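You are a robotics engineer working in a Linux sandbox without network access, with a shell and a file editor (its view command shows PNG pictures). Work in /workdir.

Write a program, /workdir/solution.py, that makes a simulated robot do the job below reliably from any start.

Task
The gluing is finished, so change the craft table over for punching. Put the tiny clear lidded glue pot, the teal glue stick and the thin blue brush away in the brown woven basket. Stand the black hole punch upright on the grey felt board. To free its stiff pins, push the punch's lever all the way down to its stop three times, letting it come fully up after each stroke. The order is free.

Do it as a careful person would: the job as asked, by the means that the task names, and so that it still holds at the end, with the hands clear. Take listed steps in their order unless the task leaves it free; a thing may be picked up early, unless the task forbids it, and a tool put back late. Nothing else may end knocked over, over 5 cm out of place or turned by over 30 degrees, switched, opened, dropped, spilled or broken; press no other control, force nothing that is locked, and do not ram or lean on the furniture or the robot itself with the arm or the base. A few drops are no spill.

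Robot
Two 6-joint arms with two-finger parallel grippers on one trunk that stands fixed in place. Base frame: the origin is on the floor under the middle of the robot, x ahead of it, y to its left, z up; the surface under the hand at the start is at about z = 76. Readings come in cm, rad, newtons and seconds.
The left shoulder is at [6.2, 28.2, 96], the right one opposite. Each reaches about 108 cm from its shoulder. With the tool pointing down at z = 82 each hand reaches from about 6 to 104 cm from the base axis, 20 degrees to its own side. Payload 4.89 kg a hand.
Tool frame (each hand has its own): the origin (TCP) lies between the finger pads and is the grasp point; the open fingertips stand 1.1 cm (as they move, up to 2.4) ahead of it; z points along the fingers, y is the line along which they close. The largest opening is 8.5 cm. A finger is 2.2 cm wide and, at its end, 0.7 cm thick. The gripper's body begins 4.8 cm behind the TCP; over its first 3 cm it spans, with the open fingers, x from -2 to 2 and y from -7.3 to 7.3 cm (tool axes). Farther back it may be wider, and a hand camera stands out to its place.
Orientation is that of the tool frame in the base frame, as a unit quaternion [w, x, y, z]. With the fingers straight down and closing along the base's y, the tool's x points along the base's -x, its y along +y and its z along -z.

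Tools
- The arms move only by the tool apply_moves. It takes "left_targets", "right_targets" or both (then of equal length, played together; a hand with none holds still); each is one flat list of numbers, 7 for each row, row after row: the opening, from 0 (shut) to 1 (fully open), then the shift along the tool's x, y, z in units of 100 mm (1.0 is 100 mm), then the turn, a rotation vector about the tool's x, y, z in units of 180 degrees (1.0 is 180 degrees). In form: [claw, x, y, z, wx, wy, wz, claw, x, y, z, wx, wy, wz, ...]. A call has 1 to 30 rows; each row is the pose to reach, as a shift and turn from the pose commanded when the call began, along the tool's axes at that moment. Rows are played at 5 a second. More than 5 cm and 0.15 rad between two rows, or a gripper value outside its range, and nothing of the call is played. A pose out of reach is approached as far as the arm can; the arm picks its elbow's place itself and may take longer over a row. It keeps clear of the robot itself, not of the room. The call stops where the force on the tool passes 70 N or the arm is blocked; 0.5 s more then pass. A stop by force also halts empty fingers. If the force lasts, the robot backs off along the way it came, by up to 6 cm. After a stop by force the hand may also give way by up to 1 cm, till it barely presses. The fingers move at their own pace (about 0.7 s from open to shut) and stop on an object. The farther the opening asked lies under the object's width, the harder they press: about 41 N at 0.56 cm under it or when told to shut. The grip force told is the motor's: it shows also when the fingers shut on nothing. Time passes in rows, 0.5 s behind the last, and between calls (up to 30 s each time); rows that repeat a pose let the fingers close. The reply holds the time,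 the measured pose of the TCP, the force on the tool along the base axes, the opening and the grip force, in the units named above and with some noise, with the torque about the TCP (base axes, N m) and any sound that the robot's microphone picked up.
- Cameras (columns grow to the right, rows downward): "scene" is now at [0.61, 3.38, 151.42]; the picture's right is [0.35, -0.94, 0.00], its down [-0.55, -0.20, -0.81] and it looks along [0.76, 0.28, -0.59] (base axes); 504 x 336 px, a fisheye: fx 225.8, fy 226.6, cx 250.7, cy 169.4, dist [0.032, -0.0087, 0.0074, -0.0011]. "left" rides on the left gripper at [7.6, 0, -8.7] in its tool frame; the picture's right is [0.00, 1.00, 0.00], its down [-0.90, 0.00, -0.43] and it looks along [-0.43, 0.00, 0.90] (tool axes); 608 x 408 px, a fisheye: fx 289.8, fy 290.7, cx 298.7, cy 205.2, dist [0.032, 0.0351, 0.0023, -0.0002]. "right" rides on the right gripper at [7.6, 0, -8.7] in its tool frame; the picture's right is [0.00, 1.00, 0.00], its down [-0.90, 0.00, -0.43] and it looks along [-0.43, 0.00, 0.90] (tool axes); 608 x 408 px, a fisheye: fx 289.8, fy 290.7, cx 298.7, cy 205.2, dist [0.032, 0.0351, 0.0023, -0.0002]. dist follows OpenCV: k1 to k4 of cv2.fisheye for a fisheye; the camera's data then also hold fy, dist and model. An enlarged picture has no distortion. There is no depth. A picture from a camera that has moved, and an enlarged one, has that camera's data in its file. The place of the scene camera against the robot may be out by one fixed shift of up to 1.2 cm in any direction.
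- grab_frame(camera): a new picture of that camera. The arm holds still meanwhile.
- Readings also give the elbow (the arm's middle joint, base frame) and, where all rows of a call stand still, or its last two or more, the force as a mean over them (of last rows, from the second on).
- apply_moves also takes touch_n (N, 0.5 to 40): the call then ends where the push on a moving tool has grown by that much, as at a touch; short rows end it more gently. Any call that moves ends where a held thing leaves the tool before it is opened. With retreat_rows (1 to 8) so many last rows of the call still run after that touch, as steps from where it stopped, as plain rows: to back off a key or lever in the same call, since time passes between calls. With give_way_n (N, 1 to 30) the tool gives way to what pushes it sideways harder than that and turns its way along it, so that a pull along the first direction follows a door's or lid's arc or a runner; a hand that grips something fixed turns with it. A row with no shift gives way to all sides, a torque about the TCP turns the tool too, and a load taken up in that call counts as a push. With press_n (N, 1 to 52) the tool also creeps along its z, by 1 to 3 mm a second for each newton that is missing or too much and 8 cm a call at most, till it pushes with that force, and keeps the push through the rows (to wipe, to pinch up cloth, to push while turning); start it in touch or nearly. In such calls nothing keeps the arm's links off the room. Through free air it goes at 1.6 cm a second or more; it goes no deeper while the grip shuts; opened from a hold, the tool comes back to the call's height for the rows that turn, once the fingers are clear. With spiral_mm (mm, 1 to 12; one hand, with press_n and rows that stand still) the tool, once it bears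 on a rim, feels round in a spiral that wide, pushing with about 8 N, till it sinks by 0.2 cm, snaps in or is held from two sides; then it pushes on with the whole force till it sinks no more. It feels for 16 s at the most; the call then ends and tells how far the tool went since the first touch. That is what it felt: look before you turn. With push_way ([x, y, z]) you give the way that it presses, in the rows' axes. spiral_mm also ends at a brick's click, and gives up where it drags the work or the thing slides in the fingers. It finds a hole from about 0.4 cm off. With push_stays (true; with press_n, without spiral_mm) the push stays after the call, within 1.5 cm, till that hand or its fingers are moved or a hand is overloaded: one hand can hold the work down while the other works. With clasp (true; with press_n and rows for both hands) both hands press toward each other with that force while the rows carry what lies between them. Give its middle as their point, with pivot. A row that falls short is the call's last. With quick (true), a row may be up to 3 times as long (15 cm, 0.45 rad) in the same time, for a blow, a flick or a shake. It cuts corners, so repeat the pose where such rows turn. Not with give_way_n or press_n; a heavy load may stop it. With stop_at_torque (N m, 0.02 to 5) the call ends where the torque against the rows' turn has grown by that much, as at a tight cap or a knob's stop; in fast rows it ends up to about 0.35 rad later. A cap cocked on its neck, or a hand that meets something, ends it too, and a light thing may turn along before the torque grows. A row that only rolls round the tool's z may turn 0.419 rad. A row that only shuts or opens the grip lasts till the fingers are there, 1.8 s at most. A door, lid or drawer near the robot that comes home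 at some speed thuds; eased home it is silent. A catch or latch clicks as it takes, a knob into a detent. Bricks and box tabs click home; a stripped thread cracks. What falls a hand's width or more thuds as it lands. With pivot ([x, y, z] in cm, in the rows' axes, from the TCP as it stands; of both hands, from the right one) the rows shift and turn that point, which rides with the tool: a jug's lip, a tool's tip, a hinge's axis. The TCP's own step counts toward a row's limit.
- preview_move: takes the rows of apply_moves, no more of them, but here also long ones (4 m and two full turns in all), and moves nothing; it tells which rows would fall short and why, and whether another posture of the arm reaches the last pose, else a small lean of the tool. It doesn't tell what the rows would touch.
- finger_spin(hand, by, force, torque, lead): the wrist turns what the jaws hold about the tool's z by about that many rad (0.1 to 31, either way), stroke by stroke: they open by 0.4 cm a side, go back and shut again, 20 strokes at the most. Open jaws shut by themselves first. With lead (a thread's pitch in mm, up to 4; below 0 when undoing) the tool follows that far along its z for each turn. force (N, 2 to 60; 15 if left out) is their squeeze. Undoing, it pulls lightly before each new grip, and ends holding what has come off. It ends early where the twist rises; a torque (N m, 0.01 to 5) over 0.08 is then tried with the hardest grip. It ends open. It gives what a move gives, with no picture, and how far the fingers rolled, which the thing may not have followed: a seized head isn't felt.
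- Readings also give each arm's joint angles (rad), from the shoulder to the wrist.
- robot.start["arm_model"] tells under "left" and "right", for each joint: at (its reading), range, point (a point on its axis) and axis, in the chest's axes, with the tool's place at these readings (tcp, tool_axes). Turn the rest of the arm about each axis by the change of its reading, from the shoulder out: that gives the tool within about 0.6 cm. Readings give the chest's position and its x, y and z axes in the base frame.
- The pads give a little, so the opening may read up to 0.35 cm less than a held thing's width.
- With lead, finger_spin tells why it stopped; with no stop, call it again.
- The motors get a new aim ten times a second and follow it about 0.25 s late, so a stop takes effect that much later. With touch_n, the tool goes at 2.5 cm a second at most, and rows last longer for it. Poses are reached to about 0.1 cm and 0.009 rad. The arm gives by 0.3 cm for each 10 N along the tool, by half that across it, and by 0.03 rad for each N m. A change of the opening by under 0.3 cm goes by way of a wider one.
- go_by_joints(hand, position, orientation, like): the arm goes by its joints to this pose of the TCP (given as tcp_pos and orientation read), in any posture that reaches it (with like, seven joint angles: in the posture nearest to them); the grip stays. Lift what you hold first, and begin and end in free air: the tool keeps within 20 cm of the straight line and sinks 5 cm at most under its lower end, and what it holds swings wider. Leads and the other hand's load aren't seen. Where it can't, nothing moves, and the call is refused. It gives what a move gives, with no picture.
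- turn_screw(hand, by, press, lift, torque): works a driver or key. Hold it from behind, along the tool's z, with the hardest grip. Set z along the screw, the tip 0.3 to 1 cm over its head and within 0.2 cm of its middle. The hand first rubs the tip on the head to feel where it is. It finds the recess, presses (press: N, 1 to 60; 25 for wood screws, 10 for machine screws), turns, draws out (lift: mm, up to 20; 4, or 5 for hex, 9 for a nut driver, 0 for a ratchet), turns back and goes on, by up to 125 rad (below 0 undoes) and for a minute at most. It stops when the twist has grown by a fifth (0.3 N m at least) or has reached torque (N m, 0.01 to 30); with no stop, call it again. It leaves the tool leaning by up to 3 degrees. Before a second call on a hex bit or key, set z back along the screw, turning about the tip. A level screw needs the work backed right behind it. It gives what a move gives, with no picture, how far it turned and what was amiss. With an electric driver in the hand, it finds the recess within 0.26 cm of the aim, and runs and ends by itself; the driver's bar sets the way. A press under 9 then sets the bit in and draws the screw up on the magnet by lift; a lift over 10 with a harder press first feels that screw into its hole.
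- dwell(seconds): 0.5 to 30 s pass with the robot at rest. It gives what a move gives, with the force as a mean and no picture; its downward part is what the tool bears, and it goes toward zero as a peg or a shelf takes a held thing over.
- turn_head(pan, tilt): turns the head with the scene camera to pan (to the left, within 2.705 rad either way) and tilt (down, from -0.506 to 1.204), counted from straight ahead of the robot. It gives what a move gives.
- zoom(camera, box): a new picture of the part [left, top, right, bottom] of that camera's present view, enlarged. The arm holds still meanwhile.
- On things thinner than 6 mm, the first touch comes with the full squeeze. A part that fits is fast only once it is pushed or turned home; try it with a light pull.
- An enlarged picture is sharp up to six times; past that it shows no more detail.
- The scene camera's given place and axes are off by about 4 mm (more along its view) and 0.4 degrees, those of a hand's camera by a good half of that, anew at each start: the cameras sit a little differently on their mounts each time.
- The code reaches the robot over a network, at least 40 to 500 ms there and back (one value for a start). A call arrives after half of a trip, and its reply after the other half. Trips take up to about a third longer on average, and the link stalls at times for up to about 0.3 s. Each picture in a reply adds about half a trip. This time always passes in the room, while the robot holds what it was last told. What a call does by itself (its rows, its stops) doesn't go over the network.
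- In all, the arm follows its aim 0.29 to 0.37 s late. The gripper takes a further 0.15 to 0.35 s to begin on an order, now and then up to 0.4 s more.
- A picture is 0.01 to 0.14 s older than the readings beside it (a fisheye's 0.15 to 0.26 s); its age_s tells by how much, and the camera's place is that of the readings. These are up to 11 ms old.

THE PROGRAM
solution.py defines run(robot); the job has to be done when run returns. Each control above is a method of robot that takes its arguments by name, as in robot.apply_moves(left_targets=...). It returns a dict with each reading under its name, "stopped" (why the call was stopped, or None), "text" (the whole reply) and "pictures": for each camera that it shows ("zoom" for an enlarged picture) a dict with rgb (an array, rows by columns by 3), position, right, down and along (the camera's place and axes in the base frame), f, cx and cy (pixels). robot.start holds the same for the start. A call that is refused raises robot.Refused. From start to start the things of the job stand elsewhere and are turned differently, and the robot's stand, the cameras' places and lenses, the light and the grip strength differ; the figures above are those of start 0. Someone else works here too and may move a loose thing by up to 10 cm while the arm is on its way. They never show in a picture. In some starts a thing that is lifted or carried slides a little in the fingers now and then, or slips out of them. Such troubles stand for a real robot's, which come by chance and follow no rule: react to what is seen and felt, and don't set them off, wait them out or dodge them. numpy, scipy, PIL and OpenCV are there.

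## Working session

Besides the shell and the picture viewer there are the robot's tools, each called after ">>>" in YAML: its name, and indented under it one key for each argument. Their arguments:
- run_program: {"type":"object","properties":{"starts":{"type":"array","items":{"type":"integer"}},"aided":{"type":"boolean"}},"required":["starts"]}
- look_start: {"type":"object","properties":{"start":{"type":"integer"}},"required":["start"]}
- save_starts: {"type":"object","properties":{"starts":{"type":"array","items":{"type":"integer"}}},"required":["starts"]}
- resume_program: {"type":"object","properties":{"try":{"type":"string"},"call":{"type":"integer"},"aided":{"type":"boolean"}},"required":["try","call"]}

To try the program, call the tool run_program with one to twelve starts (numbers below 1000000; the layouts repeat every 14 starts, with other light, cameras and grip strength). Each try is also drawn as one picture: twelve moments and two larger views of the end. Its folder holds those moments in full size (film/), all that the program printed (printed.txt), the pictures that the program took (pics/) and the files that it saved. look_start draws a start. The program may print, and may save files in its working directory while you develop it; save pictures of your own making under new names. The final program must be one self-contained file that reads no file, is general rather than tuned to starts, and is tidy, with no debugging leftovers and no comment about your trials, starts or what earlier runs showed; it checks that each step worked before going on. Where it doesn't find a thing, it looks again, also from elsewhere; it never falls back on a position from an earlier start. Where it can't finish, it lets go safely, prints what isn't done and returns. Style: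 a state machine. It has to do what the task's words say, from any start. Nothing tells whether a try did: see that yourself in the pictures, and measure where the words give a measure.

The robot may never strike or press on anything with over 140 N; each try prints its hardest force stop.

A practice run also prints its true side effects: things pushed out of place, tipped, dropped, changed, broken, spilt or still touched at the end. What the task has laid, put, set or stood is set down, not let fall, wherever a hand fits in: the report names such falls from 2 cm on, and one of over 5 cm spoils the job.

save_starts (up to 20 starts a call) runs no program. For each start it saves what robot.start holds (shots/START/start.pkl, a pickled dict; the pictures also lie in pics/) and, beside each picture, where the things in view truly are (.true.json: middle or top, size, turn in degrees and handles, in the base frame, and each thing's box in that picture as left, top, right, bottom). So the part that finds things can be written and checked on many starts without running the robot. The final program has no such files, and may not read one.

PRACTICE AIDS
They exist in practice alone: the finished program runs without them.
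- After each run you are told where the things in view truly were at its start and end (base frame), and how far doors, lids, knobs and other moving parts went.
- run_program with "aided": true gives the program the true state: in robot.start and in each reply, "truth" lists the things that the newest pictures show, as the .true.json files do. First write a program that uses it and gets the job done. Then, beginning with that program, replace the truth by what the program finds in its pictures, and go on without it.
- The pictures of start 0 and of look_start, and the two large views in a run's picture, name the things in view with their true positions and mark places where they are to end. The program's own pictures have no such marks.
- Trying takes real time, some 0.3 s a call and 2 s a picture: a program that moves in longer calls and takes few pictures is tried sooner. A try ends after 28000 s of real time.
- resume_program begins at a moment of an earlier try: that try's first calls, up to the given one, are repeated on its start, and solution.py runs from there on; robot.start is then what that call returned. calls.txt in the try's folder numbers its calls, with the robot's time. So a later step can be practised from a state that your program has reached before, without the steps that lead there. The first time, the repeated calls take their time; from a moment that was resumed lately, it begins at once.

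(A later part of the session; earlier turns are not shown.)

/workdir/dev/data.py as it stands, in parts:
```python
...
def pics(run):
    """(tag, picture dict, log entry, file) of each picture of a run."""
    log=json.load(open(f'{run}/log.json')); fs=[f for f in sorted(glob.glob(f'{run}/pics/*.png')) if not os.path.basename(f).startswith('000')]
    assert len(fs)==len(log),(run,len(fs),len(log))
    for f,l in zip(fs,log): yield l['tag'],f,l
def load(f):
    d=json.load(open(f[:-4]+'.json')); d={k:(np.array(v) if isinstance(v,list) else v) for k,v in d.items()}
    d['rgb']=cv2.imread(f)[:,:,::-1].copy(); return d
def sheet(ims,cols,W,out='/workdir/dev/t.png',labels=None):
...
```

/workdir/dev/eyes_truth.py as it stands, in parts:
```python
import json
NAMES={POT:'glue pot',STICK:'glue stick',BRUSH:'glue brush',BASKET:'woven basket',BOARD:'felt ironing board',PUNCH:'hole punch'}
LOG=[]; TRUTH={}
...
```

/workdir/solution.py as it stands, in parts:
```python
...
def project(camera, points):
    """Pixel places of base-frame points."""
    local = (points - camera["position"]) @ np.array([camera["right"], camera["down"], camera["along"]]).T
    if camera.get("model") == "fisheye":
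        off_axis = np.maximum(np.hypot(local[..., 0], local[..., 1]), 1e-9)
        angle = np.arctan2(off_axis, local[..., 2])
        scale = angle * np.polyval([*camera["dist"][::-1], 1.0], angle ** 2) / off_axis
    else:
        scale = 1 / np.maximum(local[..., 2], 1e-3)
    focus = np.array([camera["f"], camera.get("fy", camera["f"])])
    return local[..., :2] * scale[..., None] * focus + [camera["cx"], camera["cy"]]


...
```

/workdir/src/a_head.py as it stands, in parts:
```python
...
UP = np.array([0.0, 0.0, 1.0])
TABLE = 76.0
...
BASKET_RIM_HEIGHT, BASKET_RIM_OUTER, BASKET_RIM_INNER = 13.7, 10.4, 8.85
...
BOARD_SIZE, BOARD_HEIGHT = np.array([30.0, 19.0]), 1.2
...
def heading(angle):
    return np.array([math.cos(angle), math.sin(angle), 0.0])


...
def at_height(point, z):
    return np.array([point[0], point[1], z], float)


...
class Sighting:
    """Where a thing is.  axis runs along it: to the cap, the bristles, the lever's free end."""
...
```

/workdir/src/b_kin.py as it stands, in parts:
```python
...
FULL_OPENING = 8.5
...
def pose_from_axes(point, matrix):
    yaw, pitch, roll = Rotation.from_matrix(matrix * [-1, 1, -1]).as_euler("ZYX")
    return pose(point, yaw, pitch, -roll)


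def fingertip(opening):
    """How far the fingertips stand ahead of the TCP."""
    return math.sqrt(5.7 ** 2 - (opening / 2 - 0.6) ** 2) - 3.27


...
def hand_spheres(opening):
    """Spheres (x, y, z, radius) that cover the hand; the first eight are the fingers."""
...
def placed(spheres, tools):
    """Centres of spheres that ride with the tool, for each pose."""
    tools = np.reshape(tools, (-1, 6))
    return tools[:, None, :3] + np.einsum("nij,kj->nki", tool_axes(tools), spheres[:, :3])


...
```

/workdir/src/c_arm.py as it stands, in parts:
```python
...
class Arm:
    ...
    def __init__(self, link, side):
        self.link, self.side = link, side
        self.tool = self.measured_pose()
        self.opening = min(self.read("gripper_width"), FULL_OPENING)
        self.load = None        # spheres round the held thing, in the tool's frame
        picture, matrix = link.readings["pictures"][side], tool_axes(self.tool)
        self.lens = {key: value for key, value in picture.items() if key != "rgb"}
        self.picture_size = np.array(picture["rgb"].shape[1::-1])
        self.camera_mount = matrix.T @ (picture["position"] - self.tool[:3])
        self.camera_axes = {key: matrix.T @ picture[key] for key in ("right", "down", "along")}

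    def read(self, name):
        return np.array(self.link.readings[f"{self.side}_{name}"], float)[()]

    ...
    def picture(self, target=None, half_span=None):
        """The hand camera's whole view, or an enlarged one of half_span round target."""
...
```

```bash
cd /workdir; cat > src/d_view.py <<'EOF'


# ---------------------------------------------------------------------------- pictures

def project(camera, points):
    """Pixel places of base-frame points."""
    local = (points - camera["position"]) @ np.array([camera["right"], camera["down"], camera["along"]]).T
    if camera.get("model") == "fisheye":
        off_axis = np.maximum(np.hypot(local[..., 0], local[..., 1]), 1e-9)
        angle = np.arctan2(off_axis, local[..., 2])
        scale = angle * np.polyval([*camera["dist"][::-1], 1.0], angle ** 2) / off_axis
    else:
        scale = 1 / np.maximum(local[..., 2], 1e-3)
    focus = np.array([camera["f"], camera.get("fy", camera["f"])])
    return local[..., :2] * scale[..., None] * focus + [camera["cx"], camera["cy"]]


def outline(camera, points):
    """The convex outline of points in the picture."""
    return cv2.convexHull(np.clip(project(camera, points), -4000, 4000).astype(np.float32))[:, 0]


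def blurred(image, sigma):
    return cv2.GaussianBlur(image.astype(np.float32), (0, 0), sigma)


def correlated(image, kernel):
    return cv2.filter2D(image.astype(np.float32), -1, kernel.astype(np.float32), borderType=cv2.BORDER_CONSTANT)


def ramp(value, zero, one):
    return np.clip((value - zero) / (one - zero), 0, 1)


def warmth(colour):
    """0 for grey, above it for brown and yellow, below it for blue."""
    return (colour[..., 0] - colour[..., 2]) / (colour[..., 0] + colour[..., 2] + 0.02)


class View:
    """An enlarged picture, scaled so that white is 1, with a mask of what the robot's hand leaves free."""

    def __init__(self, data, tool=None, opening=FULL_OPENING, load=None):
        self.camera, self.eye = data, np.array(data["position"], float)
        self.free = np.ones(data["rgb"].shape[:2], np.uint8)
        if tool is not None:
            spheres = hand_spheres(opening)[:16]
            parts = [spheres[[0, 1, 2, 3, 8]], spheres[[4, 5, 6, 7, 12]], spheres[8:12], spheres[12:16], spheres[[11, 15]]]
            for part in parts + ([load] if load is not None and len(load) else []):
                corners = part[:, None, :3] + (part[:, None, 3:] + 0.15) * np.vstack([np.eye(3), -np.eye(3)])
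                corners = placed(corners.reshape(-1, 3), tool)[0]
                cv2.fillConvexPoly(self.free, outline(data, corners).astype(np.int32), 0)
        colours = blurred(data["rgb"], 1.5)[self.free > 0]
        paleness = colours.min(1)
        low, high = np.percentile(paleness, [88, 99])
        self.colour = data["rgb"].astype(np.float32) / (colours[(paleness >= low) & (paleness <= high)].mean(0) + 1)

    def plan(self, centre, half_span, step):
        return Plan(self, centre, half_span, step)

    def ray(self, pixel):
        camera = self.camera
        way = ((pixel[0] - camera["cx"]) * np.array(camera["right"]) + (pixel[1] - camera["cy"]) * np.array(camera["down"])
               + camera["f"] * np.array(camera["along"]))
        return way / np.linalg.norm(way)

    def lifted(self, point, z):
        """The point at height z that lies on the same line of sight."""
        return self.eye + (point - self.eye) * (z - self.eye[2]) / (point[2] - self.eye[2])

    def sample(self, image, points):
        pixels = project(self.camera, points).astype(np.float32)
        return cv2.remap(image, pixels[..., 0], pixels[..., 1], cv2.INTER_LINEAR)


class Plan:
    """A view redrawn to scale on the level plane through centre; rows run along x, columns along y."""

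    def __init__(self, view, centre, half_span, step):
        self.step = step
        offsets = step * np.arange(-round(half_span / step), round(half_span / step) + 1)
        self.points = centre + np.stack([*np.meshgrid(offsets, offsets, indexing="ij"), np.zeros((len(offsets),) * 2)], -1)
        pixels_per_step = step * view.camera["f"] / np.linalg.norm(centre - view.eye)
        self.colour = view.sample(blurred(view.colour, max(0.3, 0.4 * pixels_per_step)), self.points)
        self.seen = ndimage.binary_erosion(view.sample(view.free.astype(np.float32), self.points) > 0.99, iterations=2)
        self.brightness = self.colour.mean(-1)

    def offsets(self, reach):
        """The x and y offsets, in cm, of a kernel's cells."""
        line = self.step * np.arange(-math.ceil(reach / self.step), math.ceil(reach / self.step) + 1)
        return np.meshgrid(line, line, indexing="ij")

    def mean_over(self, image, kernel, least_seen=0.5):
        """The mean of image under kernel round each cell; nan where too little of it is seen."""
        share = correlated(self.seen, kernel) / kernel.sum()
        return np.where(share > least_seen, correlated(image * self.seen, kernel) / kernel.sum() / np.maximum(share, 0.01), np.nan)

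    def edges(self, sigma, soft):
        """Gradients of log brightness along x and y, squashed so that faint and strong edges count alike."""
        level = np.log(self.brightness + 0.03)
        along = [ndimage.gaussian_filter(level, sigma / self.step, order=order) / self.step for order in ((1, 0), (0, 1))]
        return np.array(along) / (np.hypot(*along) + soft) * ndimage.binary_erosion(self.seen, iterations=2)

    def peak(self, score):
        """The best score and its place."""
        cell = np.unravel_index(np.nan_to_num(score, nan=-np.inf).argmax(), score.shape)
        return np.nan_to_num(score[cell], nan=-np.inf), self.points[cell]
EOF
cat >> dev/data.py <<'EOF'
def src(*names):
    import __main__ as m
    for n in names: exec(open(f'/workdir/src/{n}.py').read(),m.__dict__)
def view(f,l):
    import __main__ as m
    d=load(f)
    if l['side']=='scene': return m.View(d)
    tool=m.pose_from_axes(np.array(l['tcp']),Rotation.from_quat(l['quat'],scalar_first=True).as_matrix())
    return m.View(d,tool,min(8.5,l['width']))
RUNS=[f'/workdir/runs/009_start{s}' for s in range(1,13)]
def T(l,n): return np.array(l['truth'][n]['centre'])
np.set_printoptions(precision=2,suppress=True,linewidth=170)
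EOF
cat > dev/p1.py <<'EOF'
from data import *; src('a_head','b_kin','d_view')
ims=[]
for r in RUNS[:8]:
    P=list(pics(r))
    for i in (2,4,5):
        v=view(*P[i][1:]); p=v.plan(at_height(T(P[i][2],'glue pot'),78.25),2.5,0.04); ims.append(p.colour*0.85)
for i in (0,7,12,17,15,25):
    P=list(pics(RUNS[0])); v=view(*P[i][1:]); ims.append(v.colour*0.8*(0.6+0.4*v.free[...,None])+(1-v.free[...,None])*[0.3,0,0])
sheet(ims,6,300)
EOF
cd dev; python3 p1.py
```

```text
(no output)
```

View /workdir/dev/t.png

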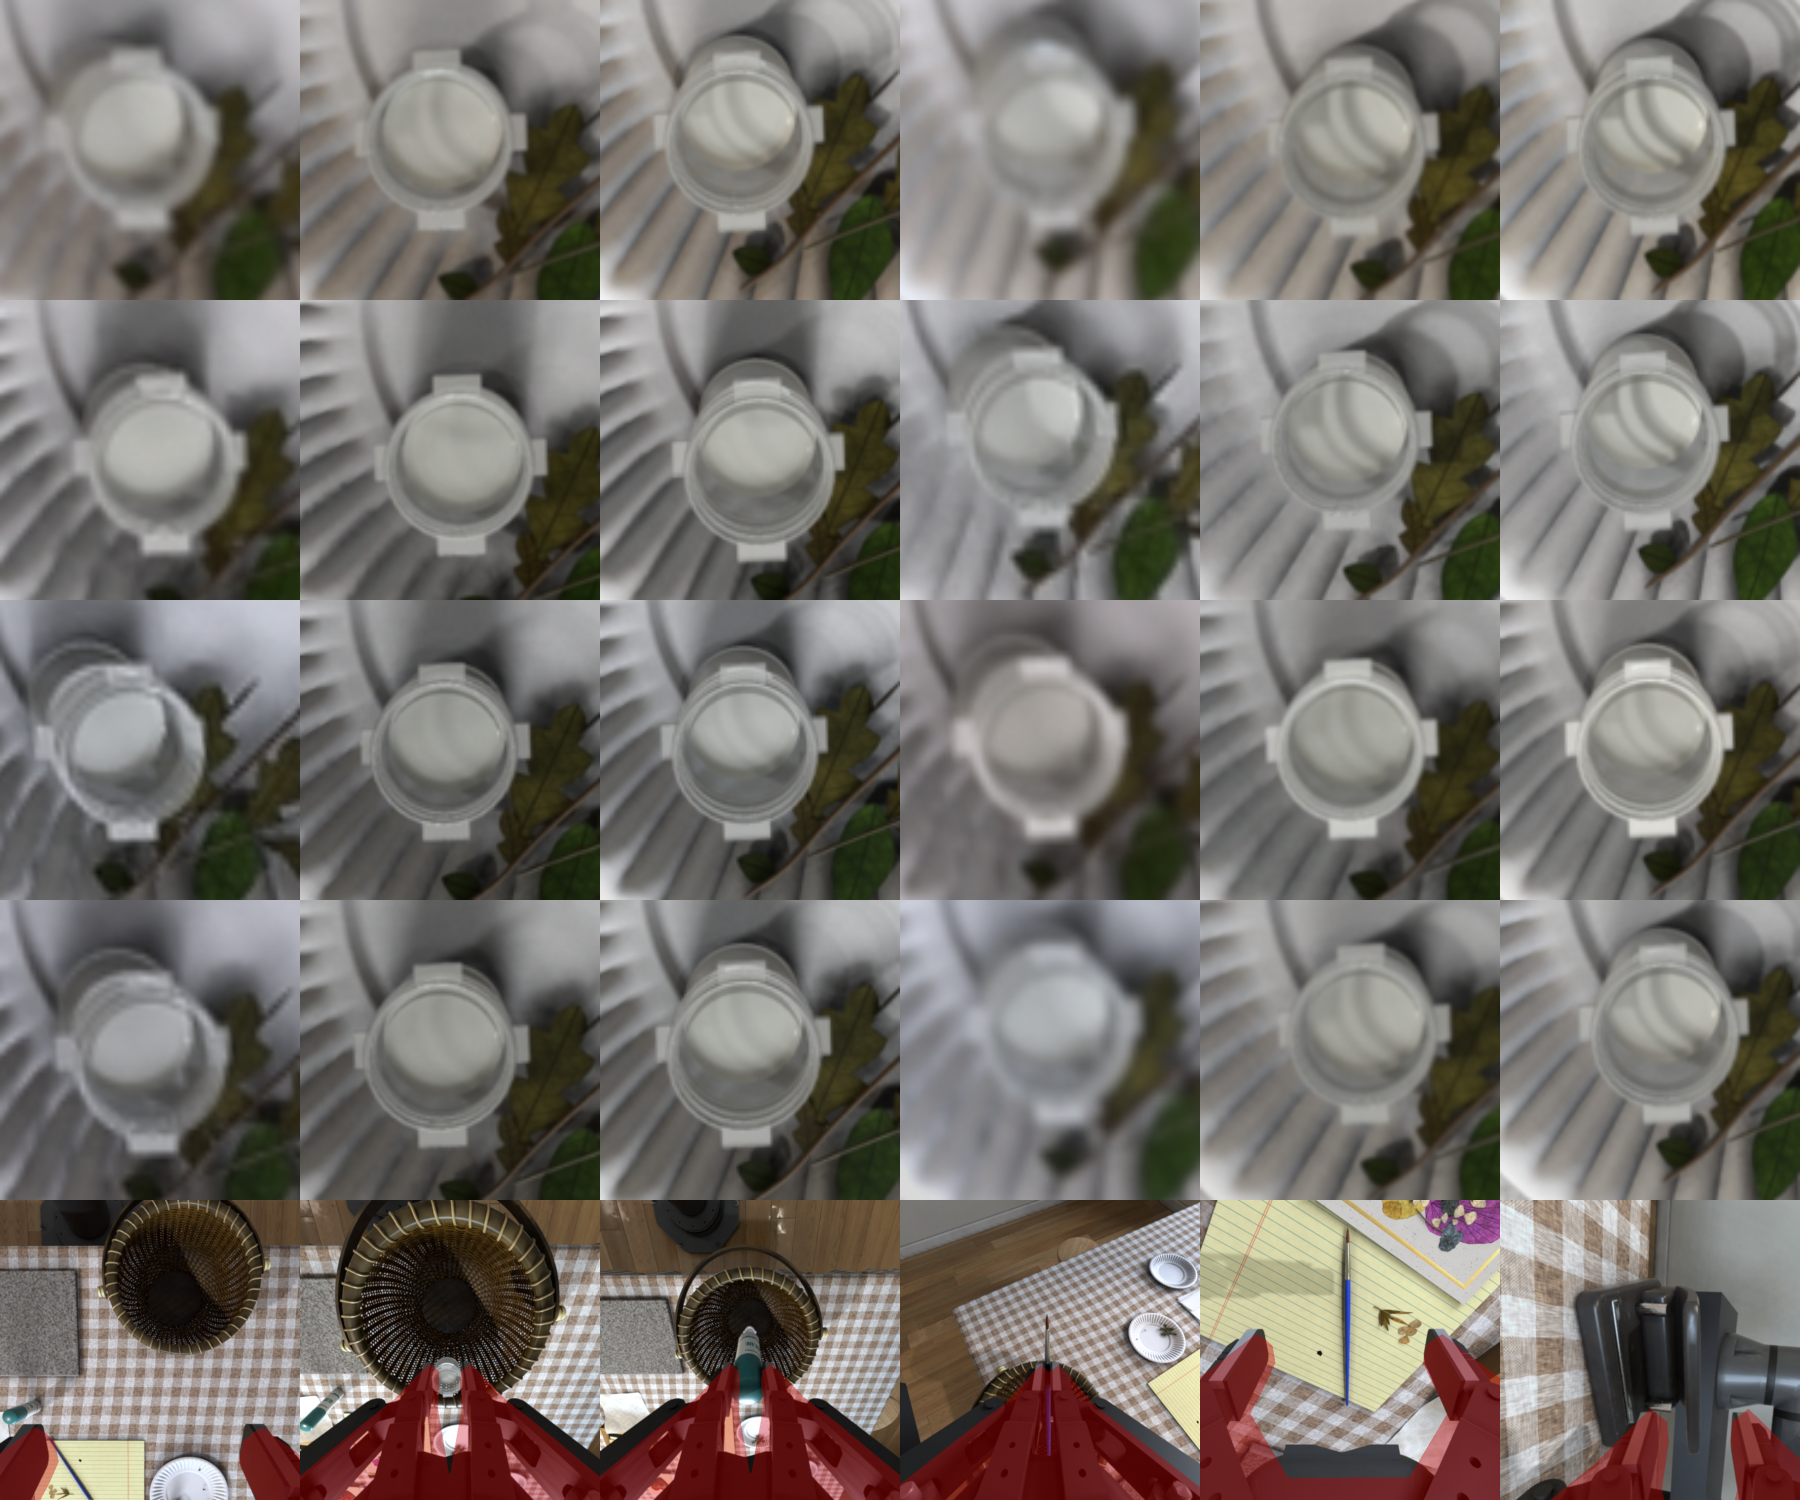

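```bash
cd /workdir; python3 - <<'EOF'
s=open('src/d_view.py').read()
a=s.index("            spheres = hand_spheres(opening)[:16]"); b=s.index("        colours = blurred")
s=s[:a]+'''            for part in hand_outlines(opening, load):
                cv2.fillConvexPoly(self.free, outline(data, placed(part, tool)[0]).astype(np.int32), 0)
'''+s[b:]
s=s.replace('''class View:
''','''def box(xs, ys, zs):
    return np.array([(x, y, z) for x in xs for y in ys for z in zs], float)


def hand_outlines(opening, load):
    """Corners of convex shapes that cover what a hand's camera sees of the hand and its load."""
    half, tip = opening / 2, fingertip(opening)
    finger = box((-1.25, 1.25), (half - 0.1, half + 1.5), (tip + 0.1, tip - 4.2))
    linkage = np.vstack([box((-1.9, 1.9), (half, half + 3.0), (tip - 3.8,)), box((-2.0, 2.0), (2.0, 7.3), (-5.0, -7.5))])
    parts = [part * [1, side, 1] for part in (finger, linkage) for side in (1, -1)]
    parts.append(box((-2.3, 2.3), (-4.0, 4.0), (-4.8, -7.5)))
    if load is not None and len(load):
        parts.append((load[:, None, :3] + load[:, None, 3:] * box(*[(-1.1, 1.1)] * 3)).reshape(-1, 3))
    return parts


class View:
''')
open('src/d_view.py','w').write(s)
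EOF
cat > dev/p2.py <<'EOF'
from data import *; src('a_head','b_kin','d_view')
def ring_terms(p,sigma,soft,lo,hi):
    gx,gy=p.edges(sigma,soft); x,y=p.offsets(hi); r=np.hypot(x,y)+1e-6; band=(r>lo)&(r<hi); band=band/band.sum()
    return correlated(gx*gx-gy*gy,band*(x*x-y*y)/r**2)+correlated(2*gx*gy,band*2*x*y/r**2)
prof={2:[],4:[],5:[]}; ims=[]
for r in RUNS:
    P=list(pics(r)); out=r[-3:]
    for i,hs in ((2,24),(4,9),(5,5)):
        v=view(*P[i][1:]); t=at_height(T(P[i][2],'glue pot'),78.25); c=t if i>2 else np.array([84,18,78.25]); p=v.plan(c,hs,0.05)
        S=ring_terms(p,0.05,0.3,0.8,1.3); d=np.linalg.norm(p.points-t,axis=-1)
        s,q=p.peak(np.where(d<0.6,S,np.nan)); s2,q2=p.peak(np.where(d>0.8,S,np.nan))
        out+=f" | {s:.2f} {(q-t)[:2]} other {s2:.2f} {(q2-t)[:2]}"
        gx,gy=p.edges(0.05,0.3); o=p.points-q; rr=np.hypot(o[...,0],o[...,1])+1e-6; g=(gx*o[...,0]+gy*o[...,1])/rr
        prof[i].append([g[np.abs(rr-k)<0.04].mean() for k in np.arange(0.5,1.6,0.07)])
    print(out)
print(np.arange(0.5,1.6,0.07))
for i in prof: print(i,np.mean(prof[i],0),'\n ',np.std(prof[i],0))
EOF
cd dev; python3 p2.py
```

```text
rt1 | 0.37 [-0.15 -0.1 ] other 0.35 [-0.75 -0.4 ] | 0.39 [-0.4  -0.05] other 0.25 [-0.8   0.05] | 0.34 [-0.2 -0.1] other 0.36 [-0.8 -0.2]
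rt2 | 0.31 [-0.2   0.15] other 0.41 [-21.2   11.85] | 0.35 [-0.15  0.1 ] other 0.27 [-0.8   0.15] | 0.36 [-0.15  0.1 ] other 0.26 [-0.8  -0.05]
rt3 | 0.40 [-0.35  0.1 ] other 0.33 [-21.5   10.95] | 0.42 [0.   0.25] other 0.22 [5.6 5.5] | 0.40 [-0.45  0.1 ] other 0.24 [-0.8   0.15]
rt4 | 0.37 [-0.25 -0.1 ] other 0.39 [-15.3  10.2] | 0.34 [-0.35  0.05] other 0.25 [-0.8  0.1] | 0.35 [-0.2  0. ] other 0.27 [-0.8  -0.05]
rt5 | 0.43 [ 0.   -0.35] other 0.34 [-0.55 -0.8 ] | 0.39 [-0.2   0.05] other 0.27 [-0.8   0.15] | 0.39 [ 0.   -0.05] other 0.30 [-0.8 -0.1]
rt6 | 0.39 [-0.05  0.1 ] other 0.36 [-24.05   8.05] | 0.40 [-0.25  0.1 ] other 0.26 [2.9 0.5] | 0.40 [-0.05  0.05] other 0.27 [-0.8  -0.05]
rt7 | 0.41 [0.2  0.05] other 0.35 [-25.75   6.15] | 0.39 [-0.5  -0.05] other 0.26 [-0.8  0.1] | 0.35 [0. 0.] other 0.34 [-0.8 -0.1]
rt8 | 0.32 [-0.3  0.3] other 0.30 [-0.85  0.  ] | 0.35 [-0.4  0.3] other 0.30 [-0.75  0.3 ] | 0.36 [-0.35  0.3 ] other 0.30 [-0.9  0.2]
rt9 | 0.35 [0.2 0. ] other 0.27 [14.7  -7.25] | 0.40 [-0.1  0.1] other 0.26 [3.2  0.45] | 0.37 [0.05 0.  ] other 0.26 [-0.8  -0.05]
t10 | 0.36 [0.1  0.05] other 0.28 [14.75 -7.35] | 0.38 [-0.25 -0.1 ] other 0.25 [-0.8 -0.1] | 0.37 [-0.05 -0.15] other 0.30 [-0.8  -0.25]
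t11 | 0.37 [0.05 0.1 ] other 0.27 [14.6 -7.4] | 0.33 [-0.05  0.05] other 0.23 [-0.8   0.75] | 0.34 [-0.05  0.05] other 0.24 [-0.8  -0.05]
t12 | 0.37 [-0.45  0.05] other 0.33 [-0.8  -0.05] | 0.42 [-0.3  0.2] other 0.27 [-0.75  0.3 ] | 0.37 [-0.6  0. ] other 0.37 [-0.8  -0.05]
[0.5  0.57 0.64 0.71 0.78 0.85 0.92 0.99 1.06 1.13 1.2  1.27 1.34 1.41 1.48 1.55]
2 [-0.22 -0.21 -0.17 -0.11 -0.06 -0.1  -0.11 -0.11 -0.11 -0.08 -0.14 -0.2  -0.27 -0.27 -0.24 -0.21] 
  [0.1  0.12 0.15 0.17 0.23 0.26 0.28 0.28 0.26 0.15 0.07 0.16 0.23 0.23 0.19 0.15]
4 [-0.08 -0.13 -0.25 -0.38 -0.35 -0.39 -0.45 -0.35 -0.21 -0.04  0.02  0.01  0.05  0.06 -0.01  0.  ] 
  [0.06 0.09 0.09 0.11 0.09 0.12 0.2  0.29 0.24 0.13 0.13 0.16 0.15 0.18 0.15 0.08]
5 [-0.15 -0.16 -0.12 -0.1  -0.23 -0.4  -0.32 -0.    0.18  0.09  0.   -0.13 -0.26 -0.32 -0.28 -0.19] 
  [0.09 0.09 0.06 0.1  0.13 0.16 0.22 0.37 0.35 0.12 0.15 0.25 0.26 0.23 0.18 0.13]
```

```bash
cd /workdir; cat > dev/p2.py <<'EOF'
from data import *; src('a_head','b_kin','d_view')
def detail(p,a=0.04,b=0.13,soft=0.02):
    L=np.log(p.brightness+0.03); d=blurred(L,a/p.step)-blurred(L,b/p.step); return d/(np.abs(d)+soft)*p.seen
def ring(p,r0,w=0.06):
    x,y=p.offsets(1.6); k=np.exp(-((np.hypot(x,y)-r0)/w)**2); return k/k.sum()
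prof={2:[],4:[],5:[]}; ims=[]
for r in RUNS:
    P=list(pics(r)); out=r[-3:]
    for i,hs in ((2,24),(4,9),(5,5)):
        v=view(*P[i][1:]); t=at_height(T(P[i][2],'glue pot'),78.25); c=t if i>2 else np.array([84,18,78.25]); p=v.plan(c,hs,0.05)
        D=detail(p); S=correlated(D,ring(p,1.17)-ring(p,0.96)); d=np.linalg.norm(p.points-t,axis=-1)
        s,q=p.peak(np.where(d<0.6,S,np.nan)); s2,q2=p.peak(np.where(d>0.8,S,np.nan))
        out+=f" | {s:.2f} {(q-t)[:2]} other {s2:.2f} {(q2-t)[:2]}"
        o=p.points-q; rr=np.hypot(o[...,0],o[...,1])+1e-6
        prof[i].append([D[np.abs(rr-k)<0.03].mean() for k in np.arange(0.5,1.6,0.05)])
    print(out)
print(np.arange(0.5,1.6,0.05))
for i in prof: print(i,np.mean(prof[i],0),'\n ',np.std(prof[i],0))
EOF
cd dev; python3 p2.py
```

```text
rt1 | 1.12 [-0.25 -0.25] other 0.65 [-20.3  -28.65] | 0.83 [-0.15 -0.2 ] other 0.58 [-8.1  -4.85] | 1.03 [-0.25 -0.2 ] other 0.58 [-1.75  1.55]
rt2 | 0.81 [-0.3  -0.05] other 0.67 [-21.65  10.1 ] | 0.88 [-0.1  0. ] other 0.57 [-1.1   0.85] | 1.01 [-0.15  0.  ] other 0.70 [-1.75  1.7 ]
rt3 | 1.19 [0.15 0.15] other 0.69 [-20.45   9.  ] | 0.99 [0.25 0.15] other 0.55 [ 0.65 -2.75] | 1.05 [0.25 0.15] other 0.64 [-0.1 -3.5]
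rt4 | 0.89 [-0.3  -0.25] other 0.67 [  7.45 -23.25] | 0.84 [-0.2 -0.1] other 0.64 [-0.95  0.75] | 1.00 [-0.25 -0.1 ] other 0.70 [-1.85  1.6 ]
rt5 | 1.00 [-0.1  -0.45] other 0.69 [ -2.15 -35.4 ] | 1.03 [ 0.  -0.1] other 0.53 [-8.05 -4.7 ] | 1.11 [-0.05 -0.1 ] other 0.55 [-0.4  -3.55]
rt6 | 1.06 [-0.15 -0.1 ] other 0.77 [-24.     2.05] | 1.29 [-0.05  0.  ] other 0.57 [-8.1  -4.65] | 1.28 [-0.1  0. ] other 0.57 [-0.45 -3.5 ]
rt7 | 1.16 [ 0.1 -0.1] other 0.71 [-25.3    7.65] | 1.00 [ 0.05 -0.15] other 0.59 [-0.3  -3.45] | 0.94 [-0.05 -0.1 ] other 0.58 [-0.5  -3.45]
rt8 | 0.94 [-0.35  0.1 ] other 0.66 [  4.9 -19.4] | 0.96 [-0.3  0.2] other 0.61 [-1.8   1.95] | 1.07 [-0.35  0.25] other 0.60 [-1.9  1.9]
rt9 | 1.10 [ 0.15 -0.15] other 0.64 [  5.55 -19.4 ] | 0.81 [0.15 0.  ] other 0.53 [2.55 2.6 ] | 1.02 [ 0.05 -0.05] other 0.56 [-1.5  1.6]
t10 | 1.12 [ 0.05 -0.1 ] other 0.69 [  5.3 -15.2] | 1.15 [-0.05 -0.2 ] other 0.59 [-8.2  -4.85] | 1.14 [-0.1  -0.25] other 0.55 [ 0.3  -3.55]
t11 | 0.86 [ 0.   -0.05] other 0.68 [  5.2  -15.25] | 0.73 [ 0.   -0.05] other 0.68 [-0.8   0.85] | 0.85 [-0.05 -0.05] other 0.63 [-3.85  2.6 ]
t12 | 1.02 [-0.2   0.05] other 0.64 [  5.2 -19.3] | 0.84 [-0.1   0.05] other 0.54 [-8.   -4.55] | 1.04 [-0.1  0. ] other 0.57 [-0.45 -3.5 ]
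[0.5  0.55 0.6  0.65 0.7  0.75 0.8  0.85 0.9  0.95 1.   1.05 1.1  1.15 1.2  1.25 1.3  1.35 1.4  1.45 1.5  1.55]
2 [ 0.24  0.2   0.18  0.17  0.16  0.15  0.04 -0.18 -0.43 -0.54 -0.39  0.    0.37  0.56  0.63  0.59  0.43  0.26  0.07 -0.18 -0.33 -0.34] 
  [0.09 0.1  0.09 0.07 0.06 0.08 0.13 0.15 0.1  0.06 0.11 0.16 0.14 0.11 0.08 0.07 0.09 0.09 0.1  0.08 0.08 0.07]
4 [ 0.31  0.26  0.16  0.04 -0.02 -0.01  0.03  0.02 -0.14 -0.4  -0.41  0.11  0.52  0.65  0.62  0.46  0.2   0.03  0.03 -0.01 -0.14 -0.22] 
  [0.07 0.08 0.07 0.07 0.08 0.08 0.1  0.11 0.11 0.14 0.16 0.23 0.16 0.11 0.09 0.12 0.19 0.16 0.09 0.08 0.07 0.05]
5 [ 0.14  0.08  0.04 -0.    0.05  0.16  0.21  0.13 -0.24 -0.61 -0.51  0.06  0.4   0.56  0.59  0.52  0.36  0.14 -0.03 -0.14 -0.16 -0.12] 
  [0.05 0.04 0.04 0.03 0.05 0.06 0.08 0.13 0.17 0.07 0.13 0.25 0.15 0.09 0.05 0.06 0.09 0.12 0.11 0.09 0.08 0.07]
```

```bash
cd /workdir; cat > dev/p3.py <<'EOF'
from data import *; src('a_head','b_kin','d_view')
ims=[]; R=np.arange(7.8,11.4,0.2); prof={}
for r in RUNS:
    P=list(pics(r))
    for i in (0,7,8,12):
        v=view(*P[i][1:]); t=at_height(T(P[i][2],'woven basket'),89.7); p=v.plan(t,14,0.1)
        if r[-1] in '2489': ims.append(np.sqrt(p.colour.clip(0,1))*p.seen[...,None])
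        o=p.points-t; rr=np.hypot(o[...,0],o[...,1])+1e-6
        gx,gy=p.edges(0.2,0.5); g=(gx*o[...,0]+gy*o[...,1])/rr
        fx,fy=p.edges(0.08,1.0); tg=np.abs(fx*o[...,1]-fy*o[...,0])/rr-np.abs(fx*o[...,0]+fy*o[...,1])/rr
        B=lambda a:[a[(np.abs(rr-k)<0.1)&p.seen].mean() for k in R]
        prof.setdefault(i,[]).append([B(g),B(tg),B(p.brightness),B(warmth(p.colour)),B((p.colour[...,0]-p.colour[...,1])/(p.colour[...,0]+p.colour[...,1]+.02))])
print(R)
for i in (0,7,8): print(i); print(np.mean(prof[i],0))
sheet(ims,8,240)
EOF
cd dev; python3 p3.py
```

```text
[ 7.8  8.   8.2  8.4  8.6  8.8  9.   9.2  9.4  9.6  9.8 10.  10.2 10.4 10.6 10.8 11.  11.2]
0
[[ 0.02  0.01  0.02  0.07  0.2   0.36  0.48  0.48  0.33  0.15  0.09  0.13  0.22  0.28  0.26  0.17  0.11  0.09]
 [ 0.16  0.15  0.13  0.11  0.06 -0.01 -0.06 -0.08 -0.03  0.02  0.04  0.02 -0.05 -0.18 -0.22 -0.18 -0.18 -0.18]
 [ 0.16  0.15  0.15  0.15  0.15  0.16  0.2   0.25  0.3   0.3   0.3   0.32  0.35  0.41  0.49  0.52  0.54  0.55]
 [ 0.33  0.34  0.36  0.38  0.39  0.39  0.35  0.28  0.24  0.23  0.22  0.22  0.2   0.17  0.13  0.11  0.1   0.1 ]
 [ 0.14  0.15  0.15  0.16  0.16  0.15  0.12  0.09  0.08  0.07  0.07  0.07  0.06  0.06  0.05  0.05  0.05  0.05]]
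7
[[-0.02  0.01  0.06  0.11  0.14  0.2   0.25  0.27  0.2   0.06 -0.03 -0.02  0.06  0.11  0.09  0.05  0.08  0.17]
 [ 0.12  0.09  0.08  0.04  0.01 -0.04 -0.06 -0.07 -0.07 -0.05 -0.01  0.03  0.03 -0.07 -0.17 -0.22 -0.24 -0.24]
 [ 0.21  0.2   0.2   0.2   0.21  0.21  0.23  0.26  0.28  0.29  0.29  0.29  0.3   0.34  0.41  0.43  0.46  0.49]
 [ 0.31  0.32  0.34  0.36  0.37  0.38  0.36  0.32  0.27  0.25  0.24  0.23  0.22  0.2   0.17  0.16  0.15  0.13]
 [ 0.13  0.14  0.14  0.14  0.14  0.13  0.11  0.09  0.08  0.07  0.07  0.06  0.06  0.06  0.05  0.06  0.06  0.05]]
8
[[ 0.02  0.01  0.03  0.11  0.2   0.26  0.31  0.36  0.31  0.16  0.08  0.11  0.17  0.2   0.19  0.14  0.1   0.09]
 [ 0.31  0.29  0.26  0.23  0.18  0.07 -0.01 -0.07 -0.07 -0.04  0.02  0.03 -0.03 -0.15 -0.24 -0.23 -0.22 -0.22]
 [ 0.19  0.19  0.18  0.18  0.19  0.21  0.23  0.26  0.3   0.32  0.32  0.33  0.36  0.42  0.5   0.54  0.56  0.58]
 [ 0.35  0.36  0.38  0.39  0.38  0.37  0.35  0.31  0.26  0.23  0.23  0.22  0.2   0.18  0.14  0.13  0.12  0.11]
 [ 0.14  0.14  0.15  0.15  0.14  0.13  0.11  0.09  0.07  0.06  0.06  0.06  0.05  0.05  0.05  0.05  0.05  0.04]]
```

View /workdir/dev/t.png

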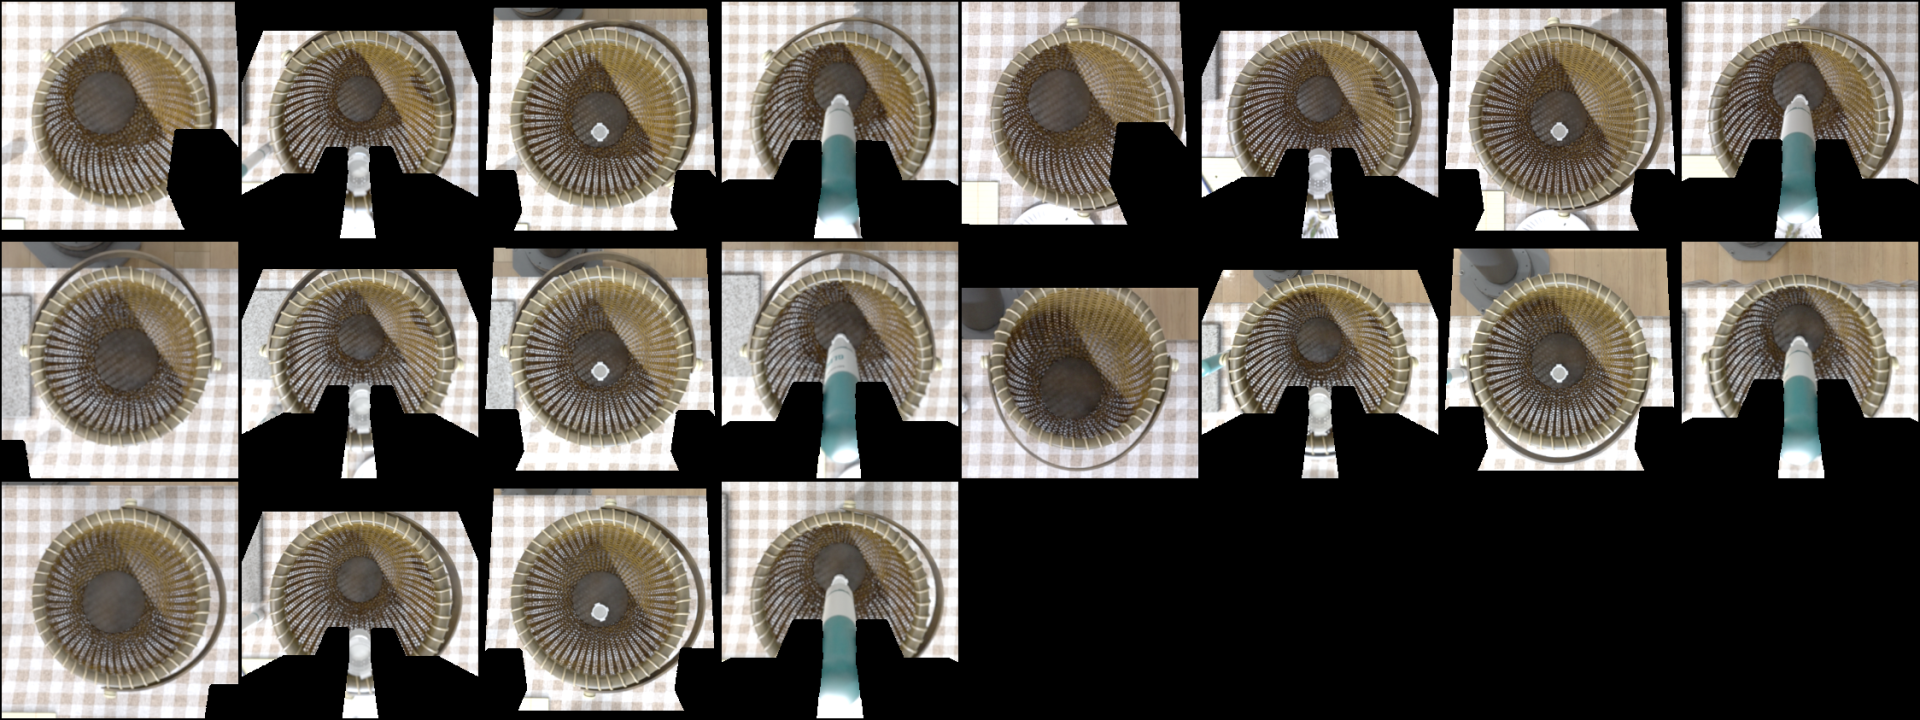

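```bash
cd /workdir; cat > src/e_detect.py <<'EOF'


# ---------------------------------------------------------------------------- finding things in pictures

def band(radii, middle, width):
    return np.exp(-((radii - middle) / width) ** 2)


def spot_basket(view, near, half_span):
    """The basket's middle: a dark weave inside an olive rim.  None if it is not in view."""
    plan = view.plan(at_height(near, TABLE + BASKET_RIM_HEIGHT), half_span + 11, 0.15)
    x, y = plan.offsets(11.0)
    radii = np.hypot(x, y) + 1e-6
    rim_edges = band(radii, BASKET_RIM_INNER + 0.25, 0.25) + 0.6 * band(radii, BASKET_RIM_OUTER, 0.25)
    along_x, along_y = plan.edges(0.2, 0.5)
    outward = correlated(along_x, rim_edges * x / radii) + correlated(along_y, rim_edges * y / radii)
    outward /= np.maximum(correlated(plan.seen, rim_edges), 0.6 * rim_edges.sum())
    red, green = plan.colour[..., 0], plan.colour[..., 1]
    brown = np.clip((red - green) / (red + green + 0.02), 0, 0.2)
    contrast = plan.mean_over(brown, band(radii, 8.4, 0.4), 0.35) - plan.mean_over(brown, band(radii, 9.7, 0.4), 0.35)
    dark = plan.mean_over(plan.brightness, radii < 8.5, 0.35) < 0.5
    score, place = plan.peak(np.where(dark, outward + 4 * contrast, np.nan))
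    DEBUG['basket']=(score,plan,np.where(dark, outward + 4 * contrast, np.nan))
    return Sighting(at_height(place, TABLE)) if score > 0.3 else None


def spot_board(view, near, half_span):
    """The felt board: a grey rectangle without checks.  None if it is not in view."""
    plan = view.plan(at_height(near, TABLE + BOARD_HEIGHT), half_span + 18, 0.25)
    colour = blurred(plan.colour, 1.2)
    brightness = colour.mean(-1)
    tinted = np.maximum(ramp(np.abs(warmth(colour)), 0.04, 0.09), ramp(brightness, 0.85, 0.95))
    felt = 1 - 2 * ndimage.grey_closing(tinted, size=13)
    plan.seen &= brightness > 0.25
    x, y = plan.offsets(20.0)
    best = (0.0, None)
    for angle in np.radians(np.arange(0, 180, 4)):
        lengthwise, crosswise = np.abs(x * np.cos(angle) + y * np.sin(angle)), np.abs(y * np.cos(angle) - x * np.sin(angle))
        beyond = np.maximum(lengthwise - BOARD_SIZE[0] / 2, crosswise - BOARD_SIZE[1] / 2)
        score, place = plan.peak(plan.mean_over(felt, beyond < 0, 0.4) + plan.mean_over(felt, np.abs(beyond + 1) < 1, 0.4)
                                 - plan.mean_over(felt, np.abs(beyond - 1) < 1, 0.3))
        best = max(best, (score, Sighting(place, heading(angle))), key=lambda option: option[0])
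    DEBUG['board']=(best[0],plan,felt)
    return best[1] if best[0] > 1.3 else None


def lid_scores(view, centre, half_span):
    """How much each place at centre's height looks like the pot's lid: a pale rim round a darker ring."""
    plan = view.plan(centre, half_span, 0.05)
    level = np.log(plan.brightness + 0.03)
    detail = blurred(level, 0.8) - blurred(level, 2.6)
    detail *= plan.seen / (np.abs(detail) + 0.02)
    x, y = plan.offsets(1.4)
    radii, sector = np.hypot(x, y), np.floor(np.arctan2(y, x) / (np.pi / 4)) % 8
    scores = []
    for index in range(8):
        rim, ring = band(radii, 1.17, 0.06) * (sector == index), band(radii, 0.96, 0.06) * (sector == index)
        scores.append(correlated(detail, rim / rim.sum() - ring / ring.sum()))
    return plan, np.sort(scores, 0)[:6].mean(0)


def punch_parts():
    """Corners of the convex parts of the punch: x toward the lever's free end, z above its foot."""
    base = np.vstack([box((-5.25, 5.25), (-4.9, 4.9), (0.0, 1.2)), box((-4.4, 4.4), (-5.75, 5.75), (0.0, 1.2)),
                      box((-4.7, 4.7), (-5.2, 5.2), (1.6,))])
    block = box((-4.3, -0.25), (-5.1, 5.1), (1.6, 3.7))
    profile = [(-3.2, 3.8), (-2.2, 4.65), (-0.8, 5.45), (1.0, 6.15), (2.7, 6.65), (4.3, 7.0)]
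    ribs = [np.vstack([box((x,), (-5.3, 5.3), (z - 0.55, z)), box((x + 0.3,), (-2.0, 2.0), (z + 0.3,))]) for x, z in profile]
    return [base, np.vstack([block, *ribs[:3]]), np.vstack(ribs[2:])]


class PunchEvidence:
    """Scores places of the punch by how well its outline covers the black in a view."""

    def __init__(self, view):
        self.view = view
        colour = cv2.resize(view.colour, None, fx=0.5, fy=0.5, interpolation=cv2.INTER_AREA)
        black = np.minimum(ramp(colour.mean(-1), 0.48, 0.3), ramp(warmth(blurred(colour, 1.0)), 0.24, 0.12))
        self.black = (2 * black - 1) * view.free[::2, ::2]

    def covered(self, foot, angle):
        turn = Rotation.from_euler("z", angle).as_matrix()
        mask = np.zeros(self.black.shape, np.uint8)
        for part in PUNCH_PARTS:
            cv2.fillConvexPoly(mask, (outline(self.view.camera, foot + part @ turn.T) * 8).astype(np.int32), 1, shift=4)
        return mask

    def score(self, foot, angle):
        """Near 1 for a perfect match; black just outside the outline counts against it."""
        mask = self.covered(foot, angle)
        reach = max(3, round(1.2 * self.view.camera["f"] / np.linalg.norm(foot - self.view.eye)))
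        border = cv2.dilate(mask, np.ones((reach, reach), np.uint8)) - mask
        return (cv2.mean(self.black, mask)[0] * 3 - cv2.mean(self.black, border)[0]) / 4


PUNCH_PARTS = punch_parts()


def fit_punch(views, near, angles):
    """The best-matching place and turn of the upright punch, and the score of each view."""
    evidence = [PunchEvidence(view) for view in views]

    def scores(guess):
        return np.array([each.score(at_height(guess, near[2]), guess[2] / 6) for each in evidence])

    def refined(guess, size, tries):
        simplex = guess + np.vstack([np.zeros(3), size * np.eye(3)])
        return optimize.minimize(lambda trial: -scores(trial).mean(), guess, method="Nelder-Mead",
                                 options={"initial_simplex": simplex, "maxfev": tries, "xatol": 0.03, "fatol": 1e-3})

    fits = sorted((refined(np.array([near[0], near[1], 6 * angle]), 1.5, 50) for angle in angles), key=lambda fit: fit.fun)
    best = min((refined(fit.x, 0.5, 70) for fit in fits[:3]), key=lambda fit: fit.fun).x
    DEBUG['fits']=[(round(math.degrees(f.x[2]/6)),round(-f.fun,2)) for f in fits]
    return Sighting(at_height(best, near[2]), heading(best[2] / 6)), scores(best)


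def spot_black_lump(view, near, half_span):
    """Where a black thing of the punch's size lies mostly on pale ground; None if nowhere."""
    plan = view.plan(at_height(near, TABLE + 4.5), half_span, 0.25)
    black = np.minimum(ramp(plan.brightness, 0.48, 0.3), ramp(warmth(plan.colour), 0.24, 0.12))
    radii = np.hypot(*plan.offsets(12.0))
    around = plan.mean_over(ramp(plan.brightness, 0.3, 0.5), np.abs(radii - 9.5) < 1.5, 0.4)
    score = plan.mean_over(black, radii < 5.0) * np.minimum(around + 0.4, 1)
    score, place = plan.peak(blurred(np.nan_to_num(score), 3.0))
    DEBUG['lump']=score
    return at_height(place, TABLE) if score > 0.5 else None
EOF
cat > dev/p4.py <<'EOF'
from data import *; src('a_head','b_kin','d_view','e_detect'); DEBUG={}
import time
for r in RUNS:
    P=list(pics(r)); out=r[-3:]
    for i in (0,7,8,12,18):
        v=view(*P[i][1:]); t=T(P[i][2],'woven basket'); s=spot_basket(v,np.array([55,24,76.]) if i==0 else t,24 if i==0 else 12); sc,p,S=DEBUG['basket']
        o=p.peak(np.where(np.linalg.norm((p.points-t)[...,:2],axis=-1)>2,S,np.nan))[0]
        out+=f" | {sc:.2f} {(s.centre-t)[:2] if s else None} {o:.2f}"
    for i in (2,19,21):
        v=view(*P[i][1:]); spot_basket(v,at_height(v.eye,76),26); out+=f" n{DEBUG['basket'][0]:.2f}"
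    print(out)
for r in RUNS:
    P=list(pics(r)); out=r[-3:]
    for i,hs in ((2,24),(4,9),(5,5),(8,6),(13,6)):
        v=view(*P[i][1:]); t=T(P[i][2],'glue pot')+UP*1.05; c=t if i>2 else np.array([84,18,78.25]); p,S=lid_scores(v,c,hs); d=np.linalg.norm(p.points-t,axis=-1)
        s,q=p.peak(np.where(d<0.6,S,np.nan)); s2,q2=p.peak(np.where(d>0.8,S,np.nan))
        out+=f" | {s:.2f} other {s2:.2f}"
    print(out)
EOF
cd dev; time python3 p4.py
```

```text
rt1 | 0.64 [-0.2 -0.2] 0.36 | 0.47 [ 0.15 -0.15] 0.26 | 0.62 [ 0.15 -0.3 ] 0.29 | 0.61 [ 0.  -0.3] 0.26 | 0.60 [ 0.15 -0.3 ] 0.29 n-inf n0.24 n0.22
rt2 | 0.73 [0.05 0.  ] 0.40 | 0.49 [ 0.15 -0.3 ] 0.29 | 0.65 [ 0.15 -0.15] 0.30 | 0.65 [ 0.15 -0.15] 0.33 | 0.64 [ 0.15 -0.15] 0.31 n0.20 n0.30 n0.25
rt3 | 0.71 [0.4  0.25] 0.35 | 0.49 [ 0.3 -0.3] 0.34 | 0.62 [0.45 0.  ] 0.36 | 0.63 [0.3  0.15] 0.35 | 0.62 [0.45 0.  ] 0.36 n-inf n0.24 n0.23
rt4 | 0.77 [ 0.05 -0.1 ] 0.35 | 0.57 [ 0.   -0.45] 0.36 | 0.65 [ 0.  -0.3] 0.35 | 0.71 [ 0.  -0.3] 0.42 | 0.64 [ 0.15 -0.3 ] 0.35 n0.20 n0.32 n0.25
rt5 | 0.76 [ 0.4  -0.25] 0.45 | 0.65 [ 0.45 -0.3 ] 0.25 | 0.72 [ 0.45 -0.3 ] 0.38 | 0.70 [ 0.3 -0.3] 0.27 | 0.69 [ 0.45 -0.3 ] 0.36 n-inf n0.31 n0.30
rt6 | 0.70 [ 0.25 -0.15] 0.34 | 0.55 [ 0.3  -0.15] 0.33 | 0.65 [ 0.3  -0.15] 0.36 | 0.70 [ 0.15 -0.15] 0.27 | 0.67 [ 0.3  -0.15] 0.37 n0.17 n0.34 n0.26
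rt7 | 0.57 [0.2 0. ] 0.37 | 0.46 [ 0.  -0.9] 0.39 | 0.54 [ 1.05 -0.6 ] 0.39 | 0.53 [-0.15 -0.15] 0.38 | 0.53 [ 1.05 -0.6 ] 0.39 n0.14 n0.35 n0.27
rt8 | 0.65 [-0.2  0. ] 0.26 | 0.44 [0.   0.15] 0.25 | 0.56 [0. 0.] 0.27 | 0.55 [-0.15  0.  ] 0.29 | 0.52 [0. 0.] 0.26 n-inf n0.35 n0.27
rt9 | 0.58 [ 0.85 -0.1 ] 0.41 | 0.70 [ 0.75 -0.15] 0.31 | 0.61 [ 0.45 -0.15] 0.30 | 0.70 [ 0.45 -0.15] 0.26 | 0.59 [ 0.45 -0.15] 0.30 n-inf n0.26 n0.25
t10 | 0.71 [ 0.15 -0.25] 0.34 | 0.40 [ 0.   -0.75] 0.32 | 0.54 [ 0.3 -0.3] 0.38 | 0.56 [ 0.  -0.3] 0.30 | 0.55 [ 0.3 -0.3] 0.39 n-inf n0.25 n0.23
t11 | 0.69 [ 0.15 -0.1 ] 0.35 | 0.44 [ 0.   -0.75] 0.34 | 0.63 [ 0.45 -0.15] 0.32 | 0.56 [0. 0.] 0.31 | 0.59 [ 0.45 -0.15] 0.32 n-inf n0.33 n0.30
t12 | 0.73 [0.1 0.1] 0.34 | 0.55 [ 0.3  -0.15] 0.35 | 0.65 [0.3 0. ] 0.32 | 0.73 [0.15 0.  ] 0.34 | 0.64 [0.3 0. ] 0.32 n-inf n0.27 n0.23
rt1 | 1.02 other 0.49 | 0.67 other 0.42 | 0.89 other 0.41 | 1.55 other 0.42 | 1.57 other 0.44
rt2 | 0.71 other 0.52 | 0.74 other 0.39 | 0.92 other 0.56 | 1.48 other 0.44 | 1.55 other 0.54
rt3 | 1.08 other 0.53 | 0.83 other 0.39 | 0.91 other 0.39 | 1.64 other 0.49 | 1.67 other 0.44
rt4 | 0.74 other 0.50 | 0.75 other 0.55 | 0.91 other 0.57 | 1.64 other 0.51 | 1.59 other 0.57
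rt5 | 0.89 other 0.53 | 0.88 other 0.40 | 1.02 other 0.36 | 1.58 other 0.45 | 1.64 other 0.47
rt6 | 0.96 other 0.51 | 1.22 other 0.41 | 1.22 other 0.37 | 1.53 other 0.51 | 1.49 other 0.52
rt7 | 1.05 other 0.53 | 0.85 other 0.45 | 0.79 other 0.40 | 1.72 other 0.45 | 1.70 other 0.50
rt8 | 0.85 other 0.54 | 0.85 other 0.48 | 1.01 other 0.43 | 1.55 other 0.56 | 1.52 other 0.51
rt9 | 1.00 other 0.53 | 0.65 other 0.38 | 0.94 other 0.42 | 1.38 other 0.51 | 1.48 other 0.52
t10 | 1.00 other 0.56 | 1.04 other 0.44 | 1.03 other 0.34 | 1.68 other 0.56 | 1.68 other 0.52
t11 | 0.69 other 0.51 | 0.64 other 0.49 | 0.72 other 0.44 | 1.60 other 0.51 | 1.62 other 0.49
t12 | 0.89 other 0.53 | 0.65 other 0.37 | 0.93 other 0.38 | 1.54 other 0.47 | 1.52 other 0.48
real	0m22.522s
user	0m21.834s
sys	0m0.832s
```

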